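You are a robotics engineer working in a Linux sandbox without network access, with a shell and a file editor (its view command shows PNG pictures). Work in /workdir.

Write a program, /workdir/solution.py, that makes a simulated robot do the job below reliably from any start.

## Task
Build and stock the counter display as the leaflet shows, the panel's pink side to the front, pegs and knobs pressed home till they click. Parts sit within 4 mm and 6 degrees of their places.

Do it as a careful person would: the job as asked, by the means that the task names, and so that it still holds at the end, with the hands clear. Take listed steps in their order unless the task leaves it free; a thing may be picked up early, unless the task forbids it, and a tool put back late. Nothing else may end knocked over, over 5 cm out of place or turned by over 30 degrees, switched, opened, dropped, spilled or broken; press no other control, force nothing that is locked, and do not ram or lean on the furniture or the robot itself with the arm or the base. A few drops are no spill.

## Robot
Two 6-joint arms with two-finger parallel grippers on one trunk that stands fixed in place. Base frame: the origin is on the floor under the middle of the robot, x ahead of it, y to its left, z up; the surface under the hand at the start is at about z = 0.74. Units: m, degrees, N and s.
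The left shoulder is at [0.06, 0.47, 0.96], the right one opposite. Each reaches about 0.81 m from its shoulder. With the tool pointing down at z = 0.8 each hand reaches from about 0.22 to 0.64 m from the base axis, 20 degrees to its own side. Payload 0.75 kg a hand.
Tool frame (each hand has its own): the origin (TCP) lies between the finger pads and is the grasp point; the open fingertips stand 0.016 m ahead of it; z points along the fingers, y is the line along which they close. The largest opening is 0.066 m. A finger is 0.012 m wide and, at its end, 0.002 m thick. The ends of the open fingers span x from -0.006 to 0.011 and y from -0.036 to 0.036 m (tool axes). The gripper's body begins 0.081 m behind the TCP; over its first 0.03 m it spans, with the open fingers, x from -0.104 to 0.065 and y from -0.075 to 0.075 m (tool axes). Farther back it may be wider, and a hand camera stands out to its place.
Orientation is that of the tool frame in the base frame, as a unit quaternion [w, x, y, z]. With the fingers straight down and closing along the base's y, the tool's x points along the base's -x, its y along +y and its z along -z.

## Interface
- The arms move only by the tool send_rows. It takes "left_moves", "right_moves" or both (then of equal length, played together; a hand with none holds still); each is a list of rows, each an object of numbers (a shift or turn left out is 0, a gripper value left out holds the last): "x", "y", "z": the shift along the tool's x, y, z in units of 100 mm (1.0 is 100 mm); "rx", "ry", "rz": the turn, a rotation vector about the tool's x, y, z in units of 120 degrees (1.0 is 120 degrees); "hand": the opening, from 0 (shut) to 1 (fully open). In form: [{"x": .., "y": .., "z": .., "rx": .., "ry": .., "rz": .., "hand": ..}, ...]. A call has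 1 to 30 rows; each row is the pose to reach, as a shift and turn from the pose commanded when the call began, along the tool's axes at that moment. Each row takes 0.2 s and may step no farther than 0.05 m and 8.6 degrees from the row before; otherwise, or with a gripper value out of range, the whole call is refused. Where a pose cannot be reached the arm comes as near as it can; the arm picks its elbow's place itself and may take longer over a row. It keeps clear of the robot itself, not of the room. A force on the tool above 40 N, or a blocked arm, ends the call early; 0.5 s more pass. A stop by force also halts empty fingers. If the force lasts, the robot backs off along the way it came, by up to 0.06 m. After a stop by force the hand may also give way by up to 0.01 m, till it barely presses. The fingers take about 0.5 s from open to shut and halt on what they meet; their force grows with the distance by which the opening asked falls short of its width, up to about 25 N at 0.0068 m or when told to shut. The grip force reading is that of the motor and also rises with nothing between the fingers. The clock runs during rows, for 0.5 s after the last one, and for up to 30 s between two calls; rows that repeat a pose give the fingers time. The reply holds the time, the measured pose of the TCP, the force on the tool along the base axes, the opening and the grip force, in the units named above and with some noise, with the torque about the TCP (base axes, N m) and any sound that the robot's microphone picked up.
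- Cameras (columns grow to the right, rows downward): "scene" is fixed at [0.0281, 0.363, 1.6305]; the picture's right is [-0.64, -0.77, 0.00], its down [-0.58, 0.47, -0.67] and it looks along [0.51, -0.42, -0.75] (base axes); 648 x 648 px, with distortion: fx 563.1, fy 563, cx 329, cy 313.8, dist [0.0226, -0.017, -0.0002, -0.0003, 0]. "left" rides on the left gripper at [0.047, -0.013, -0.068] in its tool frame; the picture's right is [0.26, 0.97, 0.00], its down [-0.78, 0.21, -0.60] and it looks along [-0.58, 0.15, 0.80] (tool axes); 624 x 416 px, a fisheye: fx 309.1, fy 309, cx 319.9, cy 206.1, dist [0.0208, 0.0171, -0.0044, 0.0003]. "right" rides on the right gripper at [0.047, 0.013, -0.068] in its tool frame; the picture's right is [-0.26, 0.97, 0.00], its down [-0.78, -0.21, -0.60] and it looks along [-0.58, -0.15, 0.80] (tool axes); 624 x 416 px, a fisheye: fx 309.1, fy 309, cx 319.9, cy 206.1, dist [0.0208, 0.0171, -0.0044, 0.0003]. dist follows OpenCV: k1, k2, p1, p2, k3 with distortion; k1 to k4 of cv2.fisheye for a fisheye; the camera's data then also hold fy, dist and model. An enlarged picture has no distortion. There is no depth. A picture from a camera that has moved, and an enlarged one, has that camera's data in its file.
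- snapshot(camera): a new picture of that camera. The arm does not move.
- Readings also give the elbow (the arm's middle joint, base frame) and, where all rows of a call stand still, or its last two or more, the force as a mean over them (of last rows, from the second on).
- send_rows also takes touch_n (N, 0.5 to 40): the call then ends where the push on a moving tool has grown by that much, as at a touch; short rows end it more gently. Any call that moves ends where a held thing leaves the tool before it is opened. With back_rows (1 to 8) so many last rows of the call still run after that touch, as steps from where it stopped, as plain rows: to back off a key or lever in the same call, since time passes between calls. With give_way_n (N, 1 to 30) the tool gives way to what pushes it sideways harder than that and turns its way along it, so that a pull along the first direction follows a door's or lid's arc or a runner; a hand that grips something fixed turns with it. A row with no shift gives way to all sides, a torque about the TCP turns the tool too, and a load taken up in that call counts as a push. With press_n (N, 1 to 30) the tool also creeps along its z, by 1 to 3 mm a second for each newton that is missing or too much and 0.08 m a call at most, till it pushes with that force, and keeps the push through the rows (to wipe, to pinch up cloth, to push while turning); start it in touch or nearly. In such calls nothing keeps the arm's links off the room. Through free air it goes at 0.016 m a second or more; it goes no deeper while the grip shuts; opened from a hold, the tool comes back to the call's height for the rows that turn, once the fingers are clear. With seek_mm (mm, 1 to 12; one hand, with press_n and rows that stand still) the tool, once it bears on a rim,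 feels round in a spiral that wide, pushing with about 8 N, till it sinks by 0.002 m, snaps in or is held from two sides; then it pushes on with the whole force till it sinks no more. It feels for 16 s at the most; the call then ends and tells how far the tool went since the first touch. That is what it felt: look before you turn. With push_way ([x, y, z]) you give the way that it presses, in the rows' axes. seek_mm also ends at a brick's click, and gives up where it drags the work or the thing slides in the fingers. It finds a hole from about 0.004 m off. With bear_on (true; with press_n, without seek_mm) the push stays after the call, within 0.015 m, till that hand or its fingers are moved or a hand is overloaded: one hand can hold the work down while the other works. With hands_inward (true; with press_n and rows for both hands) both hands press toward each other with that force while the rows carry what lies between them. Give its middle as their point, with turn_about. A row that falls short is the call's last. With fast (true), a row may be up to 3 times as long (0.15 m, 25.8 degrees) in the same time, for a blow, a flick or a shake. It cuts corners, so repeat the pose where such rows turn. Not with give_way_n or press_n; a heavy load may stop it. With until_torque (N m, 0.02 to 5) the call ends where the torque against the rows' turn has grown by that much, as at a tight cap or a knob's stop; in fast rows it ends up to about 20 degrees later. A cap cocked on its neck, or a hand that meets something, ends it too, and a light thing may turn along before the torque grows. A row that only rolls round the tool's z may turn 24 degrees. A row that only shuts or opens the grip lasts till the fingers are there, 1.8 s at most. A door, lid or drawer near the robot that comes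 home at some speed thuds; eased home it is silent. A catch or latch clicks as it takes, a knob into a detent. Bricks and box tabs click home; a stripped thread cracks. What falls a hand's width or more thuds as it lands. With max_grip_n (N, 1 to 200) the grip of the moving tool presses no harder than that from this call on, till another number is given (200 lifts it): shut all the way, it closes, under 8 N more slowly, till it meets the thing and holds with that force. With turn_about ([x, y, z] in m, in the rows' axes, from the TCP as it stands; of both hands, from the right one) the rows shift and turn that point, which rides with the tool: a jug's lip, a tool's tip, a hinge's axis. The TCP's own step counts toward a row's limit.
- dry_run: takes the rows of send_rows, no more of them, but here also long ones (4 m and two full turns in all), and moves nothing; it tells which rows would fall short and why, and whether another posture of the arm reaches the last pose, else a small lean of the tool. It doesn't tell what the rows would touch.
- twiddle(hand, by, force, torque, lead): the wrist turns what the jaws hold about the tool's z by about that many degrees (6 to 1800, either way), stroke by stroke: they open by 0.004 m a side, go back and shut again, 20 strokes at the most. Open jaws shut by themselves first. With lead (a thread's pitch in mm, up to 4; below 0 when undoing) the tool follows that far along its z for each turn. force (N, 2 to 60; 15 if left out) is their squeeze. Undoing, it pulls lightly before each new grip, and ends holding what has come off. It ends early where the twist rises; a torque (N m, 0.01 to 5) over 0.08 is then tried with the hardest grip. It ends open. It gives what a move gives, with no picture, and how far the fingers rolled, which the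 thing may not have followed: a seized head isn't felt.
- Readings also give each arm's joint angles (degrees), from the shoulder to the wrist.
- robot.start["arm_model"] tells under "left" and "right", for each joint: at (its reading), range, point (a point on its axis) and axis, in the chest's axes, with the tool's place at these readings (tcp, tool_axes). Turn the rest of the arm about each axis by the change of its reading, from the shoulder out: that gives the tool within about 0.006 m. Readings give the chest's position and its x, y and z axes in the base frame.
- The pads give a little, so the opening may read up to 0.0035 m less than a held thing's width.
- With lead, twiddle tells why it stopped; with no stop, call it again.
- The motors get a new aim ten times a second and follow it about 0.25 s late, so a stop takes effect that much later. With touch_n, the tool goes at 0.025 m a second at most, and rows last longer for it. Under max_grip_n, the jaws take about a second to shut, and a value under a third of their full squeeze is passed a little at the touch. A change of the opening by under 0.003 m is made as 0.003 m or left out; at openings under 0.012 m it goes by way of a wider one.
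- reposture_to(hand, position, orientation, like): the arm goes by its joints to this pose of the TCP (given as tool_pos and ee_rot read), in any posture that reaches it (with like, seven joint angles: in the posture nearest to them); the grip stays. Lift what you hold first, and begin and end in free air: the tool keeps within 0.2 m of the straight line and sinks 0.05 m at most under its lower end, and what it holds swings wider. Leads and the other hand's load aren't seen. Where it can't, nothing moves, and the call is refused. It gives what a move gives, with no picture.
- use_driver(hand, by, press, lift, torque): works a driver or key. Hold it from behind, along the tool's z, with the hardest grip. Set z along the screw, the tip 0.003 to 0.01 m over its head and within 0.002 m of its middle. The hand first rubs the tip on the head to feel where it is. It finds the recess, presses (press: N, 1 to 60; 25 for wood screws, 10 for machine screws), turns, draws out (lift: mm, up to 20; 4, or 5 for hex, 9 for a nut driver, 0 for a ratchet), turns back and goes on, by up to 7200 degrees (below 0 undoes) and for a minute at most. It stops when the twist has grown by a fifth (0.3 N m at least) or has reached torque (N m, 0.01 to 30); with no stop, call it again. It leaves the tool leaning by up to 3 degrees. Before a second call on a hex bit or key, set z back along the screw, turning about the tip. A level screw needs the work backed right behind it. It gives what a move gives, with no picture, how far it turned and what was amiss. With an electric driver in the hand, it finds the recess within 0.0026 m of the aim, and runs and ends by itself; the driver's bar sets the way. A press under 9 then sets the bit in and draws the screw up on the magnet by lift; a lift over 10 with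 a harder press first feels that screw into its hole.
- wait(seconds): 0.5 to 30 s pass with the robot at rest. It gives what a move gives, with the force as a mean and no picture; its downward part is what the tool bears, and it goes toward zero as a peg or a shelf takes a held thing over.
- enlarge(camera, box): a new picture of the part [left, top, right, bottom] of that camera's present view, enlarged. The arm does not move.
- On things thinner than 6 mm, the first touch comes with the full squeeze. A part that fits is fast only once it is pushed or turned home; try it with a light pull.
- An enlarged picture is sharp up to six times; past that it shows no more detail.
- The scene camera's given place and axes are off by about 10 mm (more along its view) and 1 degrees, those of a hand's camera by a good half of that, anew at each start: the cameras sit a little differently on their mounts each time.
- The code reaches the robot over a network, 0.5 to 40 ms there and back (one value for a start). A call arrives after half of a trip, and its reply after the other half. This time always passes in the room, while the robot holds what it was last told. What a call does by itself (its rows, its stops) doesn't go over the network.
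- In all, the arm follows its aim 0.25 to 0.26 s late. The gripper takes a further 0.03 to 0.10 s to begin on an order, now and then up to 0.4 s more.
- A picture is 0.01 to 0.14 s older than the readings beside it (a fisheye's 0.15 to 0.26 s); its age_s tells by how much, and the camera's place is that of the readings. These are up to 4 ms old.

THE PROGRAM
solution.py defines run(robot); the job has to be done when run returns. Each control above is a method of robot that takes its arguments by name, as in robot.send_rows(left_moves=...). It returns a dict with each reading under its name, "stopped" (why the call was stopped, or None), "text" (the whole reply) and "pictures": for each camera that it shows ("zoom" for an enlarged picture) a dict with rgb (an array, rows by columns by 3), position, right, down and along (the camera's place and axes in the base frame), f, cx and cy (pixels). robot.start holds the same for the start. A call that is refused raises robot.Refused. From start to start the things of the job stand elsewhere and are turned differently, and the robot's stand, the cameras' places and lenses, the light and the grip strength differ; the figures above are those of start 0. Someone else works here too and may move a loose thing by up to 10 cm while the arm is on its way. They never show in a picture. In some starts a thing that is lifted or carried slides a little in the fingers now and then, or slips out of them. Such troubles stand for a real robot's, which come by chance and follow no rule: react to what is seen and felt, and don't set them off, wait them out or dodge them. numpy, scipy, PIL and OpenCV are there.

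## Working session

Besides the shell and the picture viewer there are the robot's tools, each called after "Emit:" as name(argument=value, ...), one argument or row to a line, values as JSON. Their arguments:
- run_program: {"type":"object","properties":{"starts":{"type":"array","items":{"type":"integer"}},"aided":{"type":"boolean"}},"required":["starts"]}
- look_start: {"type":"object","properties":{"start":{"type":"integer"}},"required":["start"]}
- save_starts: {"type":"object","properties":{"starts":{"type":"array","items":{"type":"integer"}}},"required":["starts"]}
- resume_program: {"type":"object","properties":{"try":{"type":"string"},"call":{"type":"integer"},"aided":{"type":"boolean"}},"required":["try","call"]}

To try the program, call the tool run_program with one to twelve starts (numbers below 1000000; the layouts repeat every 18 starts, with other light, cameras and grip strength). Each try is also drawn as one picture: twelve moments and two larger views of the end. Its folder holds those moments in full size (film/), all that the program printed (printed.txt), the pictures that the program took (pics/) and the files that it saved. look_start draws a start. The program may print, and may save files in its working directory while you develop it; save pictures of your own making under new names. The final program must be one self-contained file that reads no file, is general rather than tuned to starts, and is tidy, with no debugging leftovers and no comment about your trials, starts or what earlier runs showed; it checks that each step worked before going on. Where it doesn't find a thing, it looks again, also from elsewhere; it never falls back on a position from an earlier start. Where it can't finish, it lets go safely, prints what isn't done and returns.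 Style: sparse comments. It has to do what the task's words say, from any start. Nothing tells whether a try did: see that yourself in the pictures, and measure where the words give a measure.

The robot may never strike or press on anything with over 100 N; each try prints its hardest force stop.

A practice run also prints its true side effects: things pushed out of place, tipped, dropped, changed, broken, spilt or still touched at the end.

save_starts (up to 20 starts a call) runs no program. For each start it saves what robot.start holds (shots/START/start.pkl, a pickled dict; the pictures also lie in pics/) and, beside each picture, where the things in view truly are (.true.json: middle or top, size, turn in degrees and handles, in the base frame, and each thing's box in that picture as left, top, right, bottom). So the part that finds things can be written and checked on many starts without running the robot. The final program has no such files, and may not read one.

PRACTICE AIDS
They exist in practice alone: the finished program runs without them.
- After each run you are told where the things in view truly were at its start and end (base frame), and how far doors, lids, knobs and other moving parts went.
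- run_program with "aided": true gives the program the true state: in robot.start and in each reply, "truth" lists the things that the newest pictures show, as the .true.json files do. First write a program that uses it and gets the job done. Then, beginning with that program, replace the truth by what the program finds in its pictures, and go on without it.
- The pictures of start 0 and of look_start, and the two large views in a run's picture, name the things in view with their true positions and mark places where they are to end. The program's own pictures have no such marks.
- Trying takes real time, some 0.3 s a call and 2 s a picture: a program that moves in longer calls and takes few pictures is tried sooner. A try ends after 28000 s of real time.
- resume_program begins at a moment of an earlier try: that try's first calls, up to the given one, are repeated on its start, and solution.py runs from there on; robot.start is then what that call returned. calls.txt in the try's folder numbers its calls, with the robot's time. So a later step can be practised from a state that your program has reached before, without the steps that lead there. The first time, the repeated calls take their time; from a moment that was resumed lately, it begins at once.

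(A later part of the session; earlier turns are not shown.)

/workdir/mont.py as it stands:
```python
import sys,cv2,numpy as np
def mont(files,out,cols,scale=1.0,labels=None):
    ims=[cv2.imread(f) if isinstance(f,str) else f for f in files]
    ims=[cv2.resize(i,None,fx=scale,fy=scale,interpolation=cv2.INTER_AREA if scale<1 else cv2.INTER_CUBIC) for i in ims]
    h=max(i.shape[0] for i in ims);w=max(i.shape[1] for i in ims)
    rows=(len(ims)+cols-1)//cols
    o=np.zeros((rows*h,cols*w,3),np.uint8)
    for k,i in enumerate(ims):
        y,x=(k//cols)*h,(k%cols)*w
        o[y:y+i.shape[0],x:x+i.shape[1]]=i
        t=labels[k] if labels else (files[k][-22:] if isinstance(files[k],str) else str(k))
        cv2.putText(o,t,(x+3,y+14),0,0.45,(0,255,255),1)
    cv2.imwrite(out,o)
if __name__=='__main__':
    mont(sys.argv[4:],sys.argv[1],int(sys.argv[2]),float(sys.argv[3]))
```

```bash
cd /workdir; ls -la . src dev data; cat src/01_math.py
```

```text
.:
total 52
drwxr-xr-x 10 agent agent 4096 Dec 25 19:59 .
drwxr-xr-x 22 root  root  4096 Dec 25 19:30 ..
drwxr-xr-x  2 agent agent 4096 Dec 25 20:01 data
drwxr-xr-x  3 agent agent 4096 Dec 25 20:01 dev
-rw-r--r--  1 agent agent  782 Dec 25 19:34 mont.py
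drwxr-xr-x  2 agent agent 4096 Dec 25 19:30 pics
drwxr-xr-x 11 agent agent 4096 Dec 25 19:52 runs
drwxr-xr-x 20 agent agent 4096 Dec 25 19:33 shots
-rw-r--r--  1 agent agent 1921 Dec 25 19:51 solution.py
drwxr-xr-x  2 agent agent 4096 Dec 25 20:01 src
drwxr-xr-x  3 agent agent 4096 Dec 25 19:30 start0
-rw-r--r--  1 agent agent  886 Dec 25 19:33 tab.py
drwxr-xr-x  2 agent agent 4096 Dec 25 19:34 v

data:
total 87348
drwxr-xr-x  2 agent agent     4096 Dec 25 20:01 .
drwxr-xr-x 10 agent agent     4096 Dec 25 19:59 ..
-rw-r--r--  1 agent agent 44394352 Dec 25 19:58 cal_10208.pkl
-rw-r--r--  1 agent agent 44394351 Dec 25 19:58 cal_10438.pkl
-rw-r--r--  1 agent agent      176 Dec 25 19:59 cam3.npy
-rw-r--r--  1 agent agent   255471 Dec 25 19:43 ctl0.pkl
-rw-r--r--  1 agent agent   152439 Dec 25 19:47 ctl_10113.pkl
-rw-r--r--  1 agent agent   152436 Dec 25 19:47 ctl_10281.pkl
-rw-r--r--  1 agent agent    61491 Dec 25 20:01 loc_10438.pkl
-rw-r--r--  1 agent agent     2326 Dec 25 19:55 o.txt

dev:
total 60
drwxr-xr-x  3 agent agent 4096 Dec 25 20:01 .
drwxr-xr-x 10 agent agent 4096 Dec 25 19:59 ..
drwxr-xr-x  2 agent agent 4096 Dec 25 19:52 __pycache__
-rw-r--r--  1 agent agent  697 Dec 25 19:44 an0.py
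-rw-r--r--  1 agent agent 1462 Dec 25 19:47 an1.py
-rw-r--r--  1 agent agent  560 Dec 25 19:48 an2.py
-rw-r--r--  1 agent agent 1347 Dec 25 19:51 an3.py
-rw-r--r--  1 agent agent  532 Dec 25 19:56 an4.py
-rw-r--r--  1 agent agent 2330 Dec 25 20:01 c1.py
-rw-r--r--  1 agent agent 6491 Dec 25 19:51 k0.py
-rw-r--r--  1 agent agent  806 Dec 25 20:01 lib.py
-rw-r--r--  1 agent agent 3161 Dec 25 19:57 m0.py
-rw-r--r--  1 agent agent 1928 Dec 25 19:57 m1.py
-rw-r--r--  1 agent agent 1312 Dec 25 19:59 m2.py

src:
total 36
drwxr-xr-x  2 agent agent  4096 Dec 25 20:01 .
drwxr-xr-x 10 agent agent  4096 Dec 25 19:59 ..
-rw-r--r--  1 agent agent  8553 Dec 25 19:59 01_math.py
-rw-r--r--  1 agent agent  1393 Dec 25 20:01 02_parts.py
-rw-r--r--  1 agent agent 10831 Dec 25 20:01 03_vision.py
"""Builds and stocks the counter display with two arms, guided by its own pictures."""
import itertools

import cv2
import numpy as np
from scipy.spatial import ConvexHull
from scipy.spatial.transform import Rotation

MM = 1e-3
DEG = np.pi / 180
X, Y, Z = np.eye(3)
TABLE = 0.74
RNG = np.random.default_rng(0)


class Trouble(Exception):
    """A step that did not work."""


# ---------------------------------------------------------------- geometry

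def unit(v):
    v = np.asarray(v, float)
    return v / np.maximum(np.linalg.norm(v, axis=-1, keepdims=True), 1e-12)


def norm(v):
    return np.linalg.norm(v, axis=-1)


def rot(vector):
    return Rotation.from_rotvec(vector).as_matrix()


def rotvec(matrix):
    return Rotation.from_matrix(matrix).as_rotvec()


def pose(position=(0, 0, 0), rotation=np.eye(3)):
    m = np.eye(4)
    m[:3, :3], m[:3, 3] = rotation, position
    return m


def turn(vector):
    return pose(rotation=rot(vector))


def inv(m):
    return pose(-m[:3, :3].T @ m[:3, 3], m[:3, :3].T)


def apply(m, points):
    return np.asarray(points) @ m[:3, :3].T + m[:3, 3]


def nudge(twist):
    return pose(twist[:3], rot(twist[3:]))


def offset(a, b):
    """The shift and turn, in a's axes, that lead from pose a to pose b."""
    d = inv(a) @ b
    return np.r_[d[:3, 3], rotvec(d[:3, :3])]


def shifted(m, shift):
    return pose(shift) @ m


def adjoint(m):
    """Carries a twist from the frame m to the frame in which m is given."""
    r = m[:3, :3]
    return np.block([[r, np.cross(m[:3, 3], r.T).T], [np.zeros((3, 3)), r]])


def frame(position, z, y):
    z = unit(z)
    y = unit(y - z * np.dot(y, z))
    return pose(position, np.column_stack([np.cross(y, z), y, z]))


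def heading(angle):
    return np.array([np.cos(angle), np.sin(angle), 0.0])


def bearing(v):
    return np.arctan2(v[1], v[0])


def wrap(angle):
    return (angle + np.pi) % (2 * np.pi) - np.pi


def angle_between(a, b):
    return np.arccos(np.clip(np.dot(unit(a), unit(b)), -1, 1))


def aim(position, azimuth, tilt, roll=0.0):
    """A tool pose that points down, leaned by tilt towards azimuth and rolled about itself."""
    return pose(position, rot(Z * azimuth) @ rot(-Y * tilt) @ np.diag([-1.0, 1, -1]) @ rot(Z * roll))


# ---------------------------------------------------------------- shapes

class Solid:
    """A convex piece, kept as half spaces."""

    def __init__(self, corners):
        self.corners = np.asarray(corners, float)
        planes = ConvexHull(self.corners).equations
        self.planes = planes[np.unique(planes.round(6), axis=0, return_index=True)[1]]
        self.centre = (self.corners.min(0) + self.corners.max(0)) / 2
        self.radius = norm(self.corners - self.centre).max()

    def distance(self, points):
        return (points @ self.planes[:, :3].T + self.planes[:, 3]).max(-1)

    def blocks(self, points, eye):
        """Whether the piece lies between each point and the eye."""
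        way = eye - points
        along = np.clip(((self.centre - points) * way).sum(1) / (way * way).sum(1), 0, 1)
        near = norm(points + along[:, None] * way - self.centre) < self.radius
        height = points[near] @ self.planes[:, :3].T + self.planes[:, 3]
        slope = way[near] @ self.planes[:, :3].T
        t = -height / np.where(abs(slope) < 1e-12, 1e-12, slope)
        enter = np.where(slope <= -1e-12, t, 0).max(1, initial=0)
        leave = np.where(slope > -1e-12, t, 1).min(1, initial=1)
        near[near] = enter < leave
        return near


class Shape:
    """A part's solids, and the edges and round outlines by which a picture shows it. Sizes in mm."""

    def __init__(self, colour, spacing=1.0):
        self.colour, self.spacing = colour, spacing * MM
        self.solids, self.rods, self.balls = [], [], []
        self.marks = np.zeros((0, 4, 3))  # point, tangent and the normals of the two faces
        self.groups = np.zeros(0, int)

    def _add(self, marks):
        self.marks = np.concatenate([self.marks, marks])
        self.groups = np.r_[self.groups, np.full(len(marks), self.groups.max(initial=-1) + 1)]
        return self

    def edge(self, a, b, first, second):
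        a, b = np.array(a) * MM, np.array(b) * MM
        n = max(2, int(norm(b - a) / self.spacing))
        return self._add(np.array([[a + (b - a) * (i + 0.5) / n, unit(b - a), unit(first), unit(second)]
                                   for i in range(n)]))

    def block(self, corners, edges=True):
        solid = Solid(np.array(corners) * MM)
        self.solids.append(solid)
        on = abs(solid.corners @ solid.planes[:, :3].T + solid.planes[:, 3]) < 1e-7
        for i, j in itertools.combinations(range(len(solid.planes)), 2):
            ends = solid.corners[on[:, i] & on[:, j]] / MM
            if edges and len(ends) == 2:
                self.edge(*ends, solid.planes[i, :3], solid.planes[j, :3])
        return self

    def box(self, xs, ys, zs, edges=True):
        return self.block(list(itertools.product(xs, ys, zs)), edges)

    def ring(self, centre, face, radius, wall=1):
        """A round edge on a face; wall is 1 for the end of a rod and -1 for the rim of a hole."""
        spokes = ring_of(face, max(16, int(2 * np.pi * radius * MM / self.spacing)))
        for arc in np.array_split(spokes, 4):
            self._add(np.array([[(np.array(centre) + radius * s) * MM, np.cross(face, s), face, wall * s]
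                                for s in arc]))
        return self

    def rod(self, a, b, radius, rims=(True, True)):
        a, b = np.array(a, float), np.array(b, float)
        axis = unit(b - a)
        self.solids.append(Solid([(end + radius * s) * MM for end in (a, b) for s in ring_of(axis, 12)]))
        self.rods.append((a * MM, b * MM, radius * MM))
        for end, face, rim in zip((a, b), (-axis, axis), rims):
            if rim:
                self.ring(end, face, radius)
        return self

    def ball(self, centre, radius, floor=-np.inf):
        ways = unit([w for w in itertools.product((-1, 0, 1), repeat=3) if any(w)])
        corners = np.array(centre) + radius * ways
        corners[:, 2] = np.maximum(corners[:, 2], floor)
        self.solids.append(Solid(corners * MM))
        self.balls.append((np.array(centre) * MM, radius * MM, floor * MM))
        return self

    def distance(self, points):
        return np.min([s.distance(points) for s in self.solids], axis=0)

    def joined(self):
        """Drops the edges that lie in a joint between two pieces; holes are added after this."""
        point, _, first, second = self.marks.transpose(1, 0, 2)
        keep = (self.distance(point + 2e-4 * (first - 0.3 * second)) > 0) & \
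               (self.distance(point + 2e-4 * (second - 0.3 * first)) > 0)
        self.marks, self.groups = self.marks[keep], self.groups[keep]
        return self

    def outline(self, eye):
        """Edge marks and their groups as seen from eye, round outlines included."""
        marks, groups = [self.marks], [self.groups]

        def add(points, tangents, normals):
            lean = 1e-3 * unit(eye - points)
            marks.append(np.stack([points, tangents, normals + lean, normals - lean], 1))
            groups.append(np.full(len(points), 1000 + len(groups)))

        for a, b, radius in self.rods:
            axis = unit(b - a)
            across = (eye - a) - axis * np.dot(eye - a, axis)
            if norm(across) > 1.05 * radius:
                c = radius / norm(across)
                n = max(2, int(norm(b - a) / self.spacing))
                spine = a + (b - a) * ((np.arange(n) + 0.5) / n)[:, None]
                for side in (-1, 1):
                    normal = c * unit(across) + side * np.sqrt(1 - c * c) * np.cross(axis, unit(across))
                    add(spine + radius * normal, np.tile(axis, (n, 1)), np.tile(normal, (n, 1)))
        for centre, radius, floor in self.balls:
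            way, c = unit(eye - centre), radius / norm(eye - centre)
            for arc in np.array_split(ring_of(way, int(2 * np.pi * radius / self.spacing)), 4):
                normals = c * way + np.sqrt(1 - c * c) * arc
                keep = (centre + radius * normals)[:, 2] > floor
                add((centre + radius * normals)[keep], np.cross(way, arc)[keep], normals[keep])
        return np.concatenate(marks), np.concatenate(groups)


def ring_of(axis, n):
    a = unit(np.cross(axis, X if abs(axis[0]) < 0.8 else Y))
    angles = (np.arange(n) * 2 * np.pi / n)[:, None]
    return a * np.cos(angles) + np.cross(axis, a) * np.sin(angles)
```

```bash
cd /workdir; cat src/02_parts.py src/03_vision.py; cat dev/lib.py dev/c1.py
```

```text
# ---------------------------------------------------------------- the parts

SOCKET_U, SOCKET_V = 143.0, 52.0
WELL_U, WELL_V, WELL_DEPTH = 74.0, -39.0, 12.0


def base_shape():
    """x runs along the base, y to its rear; the origin is the middle of its top."""
    shape = Shape("white", 2.0).box((-165, 165), (-75, 75), (-34, 0))
    for u in (-SOCKET_U, SOCKET_U):
        for a, b in ((X, Y), (Y, -X), (-X, -Y), (-Y, X)):
            middle = np.array([u, SOCKET_V, 0]) + 8.0 * a
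            shape.edge(middle - 8.0 * b, middle + 8.0 * b, Z, -a)
    for u in (-WELL_U, 0, WELL_U):
        shape.ring((u, WELL_V, 0), Z, 23.0, -1)
    return shape


def post_shape():
    """x is the way the groove opens; the origin is the foot of the dowel."""
    shape = Shape("wood", 1.5).box((-8, 8), (-11, 11), (-185, 0))
    for s in (-1, 1):
        shape.block([(x, s * y, z) for x in (8, 16) for y, z in ((11, 0), (4.5, 0), (3, -6), (3, -185), (11, -185))])
    shape.box((-7.5, 7.5), (-7.5, 7.5), (-211, -185))
    return shape.joined().rod((0, 0, 0), (0, 0, 8), 3.5, (False, False)).ring((0, 0, 10), Z, 2.3)


def panel_shape():
    """x runs along the panel, y to its rear; the origin is the middle of its top edge."""
    return Shape("pink", 2.0).box((-136.5, 136.5), (-2.5, 2.5), (-132, 0))


def header_shape():
    return Shape("white", 2.0).box((-136.5, 136.5), (-2.5, 2.5), (-50, 0))


# ---------------------------------------------------------------- pictures

TABLE_COLOUR = np.array([0.795, 1.0, 0.835])
COLOURS = {  # hue and its half width, then the ranges of saturation and brightness
    "pink": (338, 15, 0.22, 0.85, 0.15, 9), "red": (357, 9, 0.55, 9, 0.15, 9),
    "orange": (21, 11, 0.62, 9, 0.35, 9), "wood": (34, 17, 0.27, 0.70, 0.10, 9),
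    "yellow": (50, 11, 0.62, 9, 0.20, 9), "green": (108, 20, 0.42, 9, 0.25, 9),
    "blue": (208, 17, 0.45, 9, 0.15, 9), "purple": (268, 22, 0.38, 9, 0.12, 9),
    "table": (135, 40, 0.10, 0.40, 0.12, 9), "white": (0, 999, -9, 0.13, 0.42, 9),
    "steel": (0, 999, -9, 0.13, 0.22, 9), "black": (0, 999, -9, 0.30, -9, 0.30)}


def likeness(hsv, colour):
    hue, width, s0, s1, v0, v1 = COLOURS[colour]
    h, s, v = hsv[..., 0], hsv[..., 1], hsv[..., 2]
    margins = ((width - abs((h - hue + 180) % 360 - 180)) / 8, (s - s0) / 0.08, (s1 - s) / 0.08,
               (v - v0) / 0.1, (v1 - v) / 0.1)
    return np.clip(0.5 + np.min(margins, axis=0), 0, 1)


class View:
    """One picture with its lens; points and rays are in the camera's own axes."""

    def __init__(self, picture, gain=1.0):
        self.rgb = (picture["rgb"] * (gain / 255)).astype(np.float32)
        self.height, self.width = self.rgb.shape[:2]
        self.focal = np.array([picture["f"], picture.get("fy", picture["f"])])
        self.middle = np.array([picture["cx"], picture["cy"]])
        self.fisheye = picture.get("model") == "fisheye"
        self.dist = np.asarray(picture.get("dist", np.zeros(4)), float)
        self.hsv = cv2.cvtColor(cv2.GaussianBlur(self.rgb, (0, 0), 0.8), cv2.COLOR_RGB2HSV)
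        self.cache = {}

    def _bend(self, radius):
        k = self.dist
        if self.fisheye:
            t2 = radius ** 2
            return radius * (1 + t2 * (k[0] + t2 * (k[1] + t2 * (k[2] + t2 * k[3]))))
        r2 = np.minimum(radius ** 2, 2.5)
        return radius * (1 + r2 * (k[0] + r2 * k[1]))

    def project(self, points):
        side = np.maximum(norm(points[..., :2]), 1e-12)
        depth = points[..., 2]
        radius = np.minimum(np.arctan2(side, depth), 1.6) if self.fisheye else side / np.maximum(depth, 1e-4)
        return points[..., :2] * (self._bend(radius) / side)[..., None] * self.focal + self.middle

    def rays(self, pixels):
        flat = (np.asarray(pixels, float) - self.middle) / self.focal
        bent = np.maximum(norm(flat), 1e-12)
        radius = bent
        for _ in range(5):
            radius = radius * bent / self._bend(radius)
        angle = radius if self.fisheye else np.arctan(radius)
        return np.concatenate([flat * (np.sin(angle) / bent)[..., None], np.cos(angle)[..., None]], -1)

    def shows(self, pixels, border=3):
        inside = ((pixels >= border) & (pixels <= [self.width - 1 - border, self.height - 1 - border])).all(-1)
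        return inside & (norm(pixels - self.middle) < 1.08 * self.focal[0]) if self.fisheye else inside

    def like(self, colour):
        if colour not in self.cache:
            self.cache[colour] = likeness(self.hsv, colour).astype(np.float32)
        return self.cache[colour]

    def layers(self, colour, level):
        """Likeness, its slope and the colour slope's tensor, at a blur that doubles with the level."""
        if (colour, level) not in self.cache:
            image = np.dstack([self.like(colour), np.sqrt(self.rgb)])
            for _ in range(level):
                image = cv2.pyrDown(image)
            image = cv2.GaussianBlur(image, (0, 0), 1.0)
            gx, gy = (cv2.Sobel(image, cv2.CV_32F, *order) * 0.375 for order in ((1, 0), (0, 1)))
            tensor = [(a[..., 1:] * b[..., 1:]).sum(-1) for a, b in ((gx, gx), (gx, gy), (gy, gy))]
            near = cv2.dilate(image[..., 0], np.ones((3, 3)))
            self.cache[colour, level] = np.dstack([near, gx[..., 0], gy[..., 0]] + tensor)
        return self.cache[colour, level]

    def sample(self, image, pixels):
        pixels = pixels.astype(np.float32)
        return cv2.remap(image, pixels[..., 0], pixels[..., 1], cv2.INTER_LINEAR, borderMode=cv2.BORDER_REPLICATE)


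class Sight:
    """The edges of a shape that a view should show, if the shape lies at `place` before the camera."""

    def __init__(self, view, shape, place, hidden, most=420):
        self.view, self.shape = view, shape
        eye = inv(place)[:3, 3]
        marks, groups = shape.outline(eye)
        to_eye = unit(eye - marks[:, 0])
        facing = (marks[:, 2:] * to_eye[:, None]).sum(-1) > 0
        pixels = view.project(apply(place, marks[:, 0]))
        keep = np.flatnonzero(facing.any(1) & view.shows(pixels) & (norm(np.cross(marks[:, 1], to_eye)) > 0.15))
        step = 3.0
        while True:
            cells = np.column_stack([groups[keep], pixels[keep] // step])
            keep = keep[np.unique(cells, axis=0, return_index=True)[1]]
            if len(keep) <= 1.5 * most:
                break
            step *= 1.5
        lifted = marks[keep, 0] + 4e-4 * unit(marks[keep, 2] + marks[keep, 3])
        covered = hidden(apply(place, lifted))
        for solid in shape.solids:
            covered |= solid.blocks(lifted, eye)
        keep = keep[~covered]
        self.marks, self.groups, self.border = marks[keep], groups[keep], ~facing[keep].all(1)
        self.move(place)

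    def move(self, place):
        """Pixels, outward normals and how the pixels follow a twist of the shape."""
        point, tangent, first, second = self.marks.transpose(1, 0, 2)
        self.pixels = self.view.project(apply(place, point))
        slope = np.stack([self.view.project(apply(place, point + 1e-5 * e)) - self.pixels for e in np.eye(3)], -1) / 1e-5
        self.along = unit((slope @ tangent[..., None])[..., 0])
        self.normals = self.along[:, ::-1] * [1, -1]
        outward = (slope @ (first + second)[..., None])[..., 0]
        self.normals *= np.where((outward * self.normals).sum(1) < 0, -1, 1)[:, None]
        self.follow = np.concatenate([slope, np.cross(point[:, None], slope)], -1)
        self.across = (self.normals[:, None] @ self.follow)[:, 0]

    def search(self, spread):
        """The twist, of those that `spread` allows, that best lays the edges on the picture."""
        values, vectors = np.linalg.eigh(spread)
        root = vectors * np.sqrt(np.maximum(values, 1e-14))
        some = RNG.permutation(len(self.pixels))[:170]
        follow, across = self.follow[some] @ root, self.across[some] @ root
        nx, ny = self.normals[some].T
        weights = np.array([0 * nx, -nx * self.border[some], -ny * self.border[some]], np.float32).T
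        squares = np.array([nx * nx, 2 * nx * ny, ny * ny], np.float32).T
        guesses = np.vstack([np.zeros(6), 1.3 * RNG.normal(size=(1400, 6))])
        scatter = np.sqrt((guesses @ across.T).var(0).mean())
        level = int(np.clip(np.log2(max(scatter, 1) / 2.2), 0, 5))
        for level in [level] + [k for k in range(level, -1, -1) for _ in range(2)]:
            layers = self.view.layers(self.shape.colour, level)
            at = np.rint((self.pixels[some] + np.einsum("nij,kj->kni", follow, guesses)) / 2 ** level).astype(int)
            got = layers[np.clip(at[..., 1], 0, layers.shape[0] - 1), np.clip(at[..., 0], 0, layers.shape[1] - 1)]
            sharp = np.maximum((got[..., 3:] * squares).sum(-1), 0)
            sharp *= sharp / (got[..., 3] + got[..., 5] + 1e-6)
            score = 0.7 * np.clip((got[..., :3] * weights).sum(-1), -0.3, 0.8) \
                + (0.3 + 0.7 * got[..., 0]) * np.sqrt(sharp) / (np.sqrt(sharp) + 0.07)
            best = guesses[np.argsort(0.003 * (guesses ** 2).sum(1) - score.mean(1))[:24]]
            blur = np.linalg.inv(np.eye(6) * 3 + across.T @ across / len(some) * 6 / (1.1 * 2 ** level) ** 2)
            noise = RNG.multivariate_normal(np.zeros(6), blur + 0.15 * np.cov(best.T), 600, method="eigh")
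            guesses = np.vstack([best, best[RNG.integers(0, 24, 600)] + noise])
        return root @ best[0]

    def measure(self, reach):
        """For each mark, how far the nearest clear edge lies along its normal, and how clear it is."""
        steps = np.arange(-reach - 1.5, reach + 1.6, 0.5)
        line = self.pixels[:, None] + steps[:, None] * self.normals[:, None]
        colour = np.mean([self.view.sample(self.view.rgb, line + k * self.along[:, None]) for k in (-1.5, 0, 1.5)], 0)
        contrast = norm(colour[:, 4:] - colour[:, :-4]) / (0.25 + colour[:, 2:-2].mean(-1))
        peak = (contrast[:, 1:-1] >= contrast[:, :-2]) & (contrast[:, 1:-1] > contrast[:, 2:])
        steps = steps[3:-3]
        pick = np.argmax(peak * np.sqrt(contrast[:, 1:-1]) * np.exp(-0.5 * (steps / reach) ** 2), axis=1)
        rows = np.arange(len(pick))
        a, b, c = (contrast[rows, pick + k] for k in range(3))
        found = steps[pick] + 0.25 * np.clip((c - a) / (2 * b - a - c + 1e-9), -1, 1)
        sides = self.pixels[:, None] + (found[:, None] + [-4, -2, 2])[..., None] * self.normals[:, None]
        own = self.view.sample(self.view.like(self.shape.colour), sides)
        own = np.maximum(own[:, :2].max(1), own[:, 2] * ~self.border)
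        return found, peak[rows, pick] * np.clip((b - 0.035) / 0.09, 0, 1) * (0.25 + 0.75 * own)


def match(view, shape, place, spread, hidden):
    """Fits a shape to a view. Gives the evidence on its twist (matrix, vector), the share of its
    edges that the picture bears out, and their number."""
    sight = Sight(view, shape, place, hidden)
    if len(sight.pixels) < 12:
        return None
    twist = sight.search(spread)
    sight = Sight(view, shape, place @ nudge(twist), hidden)
    if len(sight.pixels) < 12:
        return None
    _, group, counts = np.unique(sight.groups, return_inverse=True, return_counts=True)
    variance = (0.35 ** 2 + (0.1 * MM * norm(sight.across[:, :3])) ** 2) * (1 + counts[group] / 4)
    halo = 0.0  # bright things look a little larger
    for reach, scale in ((4, 2.0), (3, 1.2), (2, 0.8), (2, 0.6)):
        found, clear = sight.measure(reach)
        rows = np.column_stack([sight.across, sight.border])
        wanted = found + sight.across @ twist
        for _ in range(3):
            miss = wanted - rows @ np.r_[twist, halo]
            weight = clear / (1 + (miss / scale) ** 2) ** 1.5 / variance
            h, g = rows.T @ (rows * weight[:, None]), rows.T @ (weight * wanted)
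            h[6, 6] += 1 / 0.3 ** 2
            info, pull = h[:6, :6] - np.outer(h[6, :6], h[6, :6]) / h[6, 6], g[:6] - h[6, :6] * g[6] / h[6, 6]
            twist = spread @ np.linalg.solve(np.eye(6) + info @ spread, pull)
            halo = (g[6] - h[6, :6] @ twist) / h[6, 6]
        sight.move(place @ nudge(twist))
    good = np.minimum(2 * clear, 1) * (abs(miss) < 1.2)
    sight.good = good
    return info, pull, good.mean(), good.sum(), twist, sight

import glob,pickle,sys,time,json
sys.path.insert(0,'/workdir')
for _f in sorted(glob.glob('/workdir/src/*.py')): exec(compile(open(_f).read(),_f,'exec'))
np.set_printoptions(precision=4,suppress=True,linewidth=170)
from mont import mont
def campose(p):
    u,_,v=np.linalg.svd(np.column_stack([p['right'],p['down'],p['along']]));return pose(p['position'],u@v)
def overlay(view,sights,sc=1):
    im=cv2.resize((np.clip(view.rgb,0,1)[...,::-1]*255).astype(np.uint8),None,fx=sc,fy=sc,interpolation=cv2.INTER_CUBIC)
    for s in sights:
        g=getattr(s,'good',np.ones(len(s.pixels)))
        for u,k in zip(s.pixels,g):
            x,y=np.round((u+.5)*sc-.5).astype(int)
            if 0<=x<im.shape[1]-1 and 0<=y<im.shape[0]-1: im[y:y+1+(sc>1),x:x+1+(sc>1)]=(0,255,0) if k>.4 else (0,0,255)
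    return im
from lib import *
tag,bx,by,byaw={'3':(10438,.566,-.106,-87),'17':(10208,.581,-.085,-90)}[sys.argv[1]]
pics,start=pickle.load(open(f'/workdir/data/cal_{tag}.pkl','rb'))
Rz=lambda d:rot(Z*d*DEG)
post=post_shape()
bodies=[(base_shape(),pose((bx,by,.774),Rz(byaw))),(panel_shape(),pose((.746,.2,.81),Rz(-90)@rot(X*2*DEG))@pose((0,0,.066))),(header_shape(),pose((.695,.2,.794),Rz(-90))),(post,pose((.559,.21,.955),Rz(180))),(post,pose((.559,.28,.955),Rz(180)))]
def gain_of(ps):
    c=[]
    for p in ps:
        v=View(p);g=np.stack(np.meshgrid(np.arange(.3,.7,.01),np.arange(-.5,.4,.01),[.74]),-1).reshape(-1,3)
        u=v.project(apply(inv(campose(p)),g));u=u[v.shows(u)].astype(int);k=v.rgb[u[:,1],u[:,0]];k=k[(k[:,1]>k[:,0]*1.05)&(k[:,1]>.2)];c.append(k/k[:,1:2])
    return TABLE_COLOUR/np.median(np.concatenate(c),0)
gains={c:gain_of([p for p in pics if p['cam']==c][:3]) for c in('scene','left','right')};print(gains)
res=[];ims=[]
for n,p in enumerate(pics):
    v=View(p,gains[p['cam']]);C=campose(p);C0=C.copy()
    P=np.diag(np.r_[[.008]*3,[.05 if p['cam']!='scene' else .015]*3]**2);sg=[];o=[]
    dark=cv2.dilate((cv2.blur(v.hsv[...,2],(5,5))<.2).astype(np.uint8),np.ones((5,5)))
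    dark=cv2.morphologyEx(dark,cv2.MORPH_OPEN,np.ones((19,19)))
    t0=time.time()
    for i,(sh,M) in enumerate(bodies):
        A=-adjoint(inv(M)@C);Q=np.diag(np.r_[[.0004]*3,[.002]*3]**2)*(1 if i else .01);S=A@P@A.T+Q
        def hidden(pts):
            u=np.clip(v.project(pts),0,[v.width-1,v.height-1]).astype(int);h=dark[u[:,1],u[:,0]]>0
            for j,(s2,M2) in enumerate(bodies):
                if j!=i:
                    I=inv(M2)@C
                    for so in s2.solids: h|=so.blocks(apply(I,pts),I[:3,3])
            return h
        r=match(v,sh,inv(C)@M,S,hidden)
        if r is None: o.append('-');continue
        o.append('%.2f/%d'%(r[2],r[3]))
        if r[2]>.45:
            K=P@A.T@np.linalg.inv(np.eye(6)+r[0]@S);C=C@nudge(K@r[1]);P=P-K@r[0]@A@P;sg.append(r[5])
    d=offset(C0,C);print(n,p['cam'],*o,(d[:3]*1e3).round(1),(d[3:]/DEG).round(2),'sd',(np.sqrt(np.diag(P))[:3].max()*1e3).round(2),round(time.time()-t0,2))
    res.append((p['cam'],C0,C,P,p['arms'],p['cmd']));ims.append(overlay(v,sg))
pickle.dump((res,start),open(f'/workdir/data/loc_{tag}.pkl','wb'))
pickle.dump(ims,open('/tmp/ims.pkl','wb'))
```

```bash
cd /workdir; cat dev/k0.py; cat solution.py
```

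```text
import numpy as np, pickle, time
from scipy.spatial.transform import Rotation as Rot
np.set_printoptions(precision=4,suppress=True,linewidth=170)
def rv(v): return Rot.from_rotvec(v).as_matrix()
def lg(R): return Rot.from_matrix(R).as_rotvec()
def T(R=np.eye(3),p=(0,0,0)):
    M=np.eye(4);M[:3,:3]=R;M[:3,3]=p;return M
def inv(M): return T(M[:3,:3].T,-M[:3,:3].T@M[:3,3])
def q2R(q): return Rot.from_quat([q[1],q[2],q[3],q[0]]).as_matrix()
def R2q(R):
    q=Rot.from_matrix(R).as_quat(); return [float(q[3]),float(q[0]),float(q[1]),float(q[2])]
def unit(v): v=np.array(v,float); return v/np.linalg.norm(v)
def frame(z,y,p):
    z=unit(z); y=np.array(y,float); y=unit(y-z*(y@z)); return T(np.column_stack([np.cross(y,z),y,z]),p)
def aim(p,az=0,tilt=0,roll=0):
    R=rv([0,0,np.radians(az)])@rv([0,-np.radians(tilt),0])@np.diag([-1.,1,-1])@rv([0,0,np.radians(roll)])
    return T(R,p)
J=[0,1,3,4,5,6]
class Kin:
    def __init__(s,start,side):
        m=start['arm_model'][side]; c=np.array([0,0,0.96])
        s.at=np.radians(m['at'])[J]; s.rng=np.radians(m['range'])[J]
        s.pt=np.array(m['point'])[J]+c; s.ax=np.array([unit(a) for a in np.array(m['axis'])[J]])
        R=np.array(m['tool_axes']).T; u,_,v=np.linalg.svd(R)
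        s.M=T(u@v,np.array(m['tcp'])+c)
    def chain(s,q):
        A=np.eye(4);P=[];W=[]
        for i in range(6):
            P.append(A[:3,:3]@s.pt[i]+A[:3,3]);W.append(A[:3,:3]@s.ax[i])
            R=rv(s.ax[i]*(q[i]-s.at[i])); A=A@T(R,s.pt[i]-R@s.pt[i])
        return A@s.M,np.array(P),np.array(W)
    def fk(s,q): return s.chain(q)[0]
    def jac(s,q):
        M,P,W=s.chain(q); return np.vstack([np.cross(W,M[:3,3]-P).T,W.T])
    def ik(s,G,q):
        q=np.array(q,float)
        for it in range(60):
            M,P,W=s.chain(q); Jm=np.vstack([np.cross(W,M[:3,3]-P).T,W.T*.2])
            e=np.r_[G[:3,3]-M[:3,3],.2*lg(G[:3,:3]@M[:3,:3].T)]
            if np.linalg.norm(e)<1e-6: break
            d=np.linalg.solve(Jm.T@Jm+1e-6*np.eye(6),Jm.T@e); d*=min(1,.3/abs(d).max())
            q=np.clip(q+d,s.rng[:,0],s.rng[:,1])
        return q,np.linalg.norm(e)
class Arm:
    def __init__(s,robot,side,log):
        s.r=robot;s.side=side;s.k=Kin(robot.start,side) if 'arm_model' in robot.start else None;s.log=log;s.take(robot.start);s.cmd=s.pose.copy()
    def take(s,r):
        s.last=r;s.pose=T(q2R(r[s.side+'_ee_rot']),r[s.side+'_tool_pos']);s.q=np.radians(r[s.side+'_joint angles'])[J]
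        s.F=np.array(r.get(s.side+'_mean force',r[s.side+'_wrist_force']));s.w=r[s.side+'_grip_width']
    def note(s,tag,r):
        s.take(r); s.log.append(dict(tag=tag,side=s.side,cmd=s.cmd.copy(),r={k:v for k,v in r.items() if k not in('text',)}))
        if r['stopped']: print('STOP',tag,r['stopped'])
    def rep(s,G,like=None):
        k={} if like is None else dict(like=like)
        r=s.r.reposture_to(hand=s.side,position=[float(x) for x in G[:3,3]],orientation=R2q(G[:3,:3]),**k);s.cmd=G.copy();s.note('rep',r)
    def rows(s,Gs,hand=None,tag='rows',**k):
        I=inv(s.cmd);rows=[]
        for G in Gs:
            D=I@G;v=np.degrees(lg(D[:3,:3]))/120;p=D[:3,3]*10
            row=dict(zip(['x','y','z','rx','ry','rz'],map(float,np.r_[p,v])))
            if hand is not None: row['hand']=float(hand)
            rows.append(row)
        r=s.r.send_rows(**{s.side+'_moves':rows},**k);s.cmd=Gs[-1].copy();s.note(tag,r);return r
    def go(s,G,step=.03,turn=7,hold=0,hand=None,tag='go',**k):
        A=s.cmd;w=lg(A[:3,:3].T@G[:3,:3]);d=G[:3,3]-A[:3,3]
        n=max(1,int(np.ceil(max(np.linalg.norm(d)/step,np.degrees(np.linalg.norm(w))/turn))))
        Gs=[T(A[:3,:3]@rv(w*i/n),A[:3,3]+d*i/n) for i in range(1,n+1)]+[G]*hold
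        for i in range(0,len(Gs),30): r=s.rows(Gs[i:i+30],hand,tag,**k)
        return r
    def wait(s,t): s.note('wait',s.r.wait(seconds=t))
    def err(s): return np.r_[(s.pose[:3,3]-s.cmd[:3,3])*1e3,np.degrees(lg(s.pose[:3,:3]@s.cmd[:3,:3].T))].round(2)
def proj(p,X):
    X=np.atleast_2d(X)-p['position'];c=X@np.array([p['right'],p['down'],p['along']]).T
    if p.get('model')=='fisheye':
        r=np.hypot(c[:,0],c[:,1])+1e-12;t=np.arctan2(r,c[:,2]);k=p['dist'];td=t*(1+k[0]*t**2+k[1]*t**4+k[2]*t**6+k[3]*t**8);xy=c[:,:2]*(td/r)[:,None]
    else:
        xy=c[:,:2]/c[:,2:]
        if 'dist' in p:
            k=p['dist'];r2=(xy**2).sum(1);xy=xy*(1+k[0]*r2+k[1]*r2**2)[:,None]
    return xy*[p['f'],p.get('fy',p['f'])]+[p['cx'],p['cy']]
def zoom(robot,cam,full,X,rad):
    u=proj(full,X)[0];h=max(full['rgb'].shape[1]/12,full['f']*rad/np.linalg.norm(X-full['position']));H,W=full['rgb'].shape[:2];h=min(h,H/2)
    u=np.clip(u,h,[W-h,H-h])
    return robot.enlarge(camera=cam,box=[int(u[0]-h),int(u[1]-h),int(u[0]+h),int(u[1]+h)])

def grav(k,q):
    M,P,W=k.chain(q)
    pts=[(P[2],1,1.0),(P[4],4,0.7),(M[:3,3]-.12*M[:3,2]-.012*M[:3,0],6,1.0)]
    out=np.zeros(6)
    for p,n,m in pts:
        for i in range(min(n+1,6)): out[i]+=m*W[i]@np.cross(p-P[i],[0,0,-1.])
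    return out
def lead(k,q,s):
    g=grav(k,q)
    return np.radians(-np.array([0,1.44,.7,5,3.2,5])*g+s*(np.array([.13,.47,.35,.15,.2,.18])+np.array([0,.66,.1,0,0,0])*abs(g)))
def qnow(a): return (a.k.ik(a.pose,a.q)[0]+a.q)/2
def line(a,G,step=.02,turn=6,hold=1,hand=None,**kw):
    A=a.pose;w=lg(A[:3,:3].T@G[:3,:3]);d=G[:3,3]-A[:3,3]
    n=max(1,int(np.ceil(max(np.linalg.norm(d)/step,np.degrees(np.linalg.norm(w))/turn))))
    fs=list(np.arange(1,n)/n)+[1-.4/n,1-.12/n,1]
    q=a.q;Gs=[];s=np.zeros(6)
    for f in fs:
        q2,e=a.k.ik(T(A[:3,:3]@rv(w*f),A[:3,3]+d*f),q)
        if e>1e-3: print('unreach',e)
        s=np.sign(q2-q);q=q2;Gs.append(a.k.fk(q+lead(a.k,q,s)))
    Gs+=[Gs[-1]]*hold
    for i in range(0,len(Gs),30): r=a.rows(Gs[i:i+30],hand,**kw)
    return r
def settle(a,G,n=4,tol=.0006):
    errs=[]
    for it in range(n+1):
        d=G[:3,3]-a.pose[:3,3];w=lg(G[:3,:3]@a.pose[:3,:3].T);errs.append(round(float(np.linalg.norm(d))*1e3,1))
        if it==n or np.linalg.norm(d)<tol and np.linalg.norm(w)<.012: break
        q=a.k.ik(a.pose,a.q)[0];qc=a.k.ik(a.cmd,q)[0];Jm=a.k.jac(q)
        if np.linalg.norm(w)<.009: w=w*0
        Wt=np.array([1,1,1,.1,.1,.1]);A=Jm*Wt[:,None]
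        dq=np.linalg.solve(A.T@A+np.diag([1e-5,1e-5,1e-5,1e-3,1e-3,1e-3]),A.T@(np.r_[d,w]*Wt))
        s=np.sign(dq);e=qc-q;th=lead(a.k,q,s)
        act=abs(dq)*np.linalg.norm(A,axis=0)>.0002
        e2=np.where(act&((th-e)*s>0),e+(th-e)*.85,e)
        a.rows([a.k.fk(q+dq*act+e2)]*2)
    return errs
def grip(a,h,**kw): return a.rows([a.cmd],h,**kw)
import sys; sys.path.insert(0,'/workdir/dev')
from k0 import *
def run(robot):
    log=[];L=Arm(robot,'left',log);R=Arm(robot,'right',log)
    out=open('/workdir/data/o.txt','a')
    def P(*x): print(*x,file=out,flush=True)
    sc=robot.start['pictures']['scene'];pics=[]
    tag=int(robot.start['left_tool_pos'][2]*1e4)
    rng=np.random.default_rng(tag)
    def keep(r,cam):
        p=list(r['pictures'].values())[0];pics.append(dict(p,cam=cam,left=dict(q=L.q,pose=L.pose,w=L.w),right=dict(q=R.q,pose=R.pose,w=R.w),cmd=(L.cmd,R.cmd)));return p
    L.rep(aim([.3,.62,1.05],20,10)); R.rep(aim([.3,-.62,1.05],-20,10))
    keep(robot.snapshot(camera='scene'),'scene')
    for X,rad in [([.6,-.1,.76],.2),([.72,.2,.8],.17),([.555,.245,.85],.14),([.595,-.4,.78],.09),([.466,-.4,.76],.12),([.46,.22,.75],.07),([.85,-.3,.9],.25)]:
        keep(zoom(robot,'scene',sc,np.array(X),rad),'scene')
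    for a in (L,R):
        home=a.cmd.copy();s=1 if a is L else -1
        for i in range(22):
            while True:
                G=aim(np.array([.40,.06*s-.04,.98])+rng.uniform(-1,1,3)*[.1,.14,.07],-s*rng.uniform(0,80),rng.uniform(0,65),rng.uniform(-100,100))
                q,e=a.k.ik(G,a.k.at)
                cam=G[:3,3]+G[:3,:3]@[.047,0,-.068];al=G[:3,:3]@[-.58,0,.8]
                ok=unit(np.array([.58,-.1,.76])-cam)@al>.87
                if e<1e-4 and q[2]>.5 and abs(q[4])>.3 and abs(q[3])<1.5 and ok and (G[1,3]<.05 or G[0,3]<.4): break
            G2=G.copy();G2[:3,3]+=rng.normal(size=3)*.01
            if a.pose[1,3]>.3: a.rep(aim([.32,.1,1.08],-50,20))
            a.rep(G2,like=[float(x) for x in np.insert(np.degrees(q),2,0)]);line(a,G);P(a.side,i,settle(a,G))
            keep(robot.snapshot(camera=a.side),a.side)
        if a is L: a.rep(aim([.32,.1,1.08],-50,20))
        a.rep(home)
    pickle.dump((pics,{k:v for k,v in robot.start.items() if k!='pictures'}),open('/workdir/data/cal_%d.pkl'%tag,'wb'))
```

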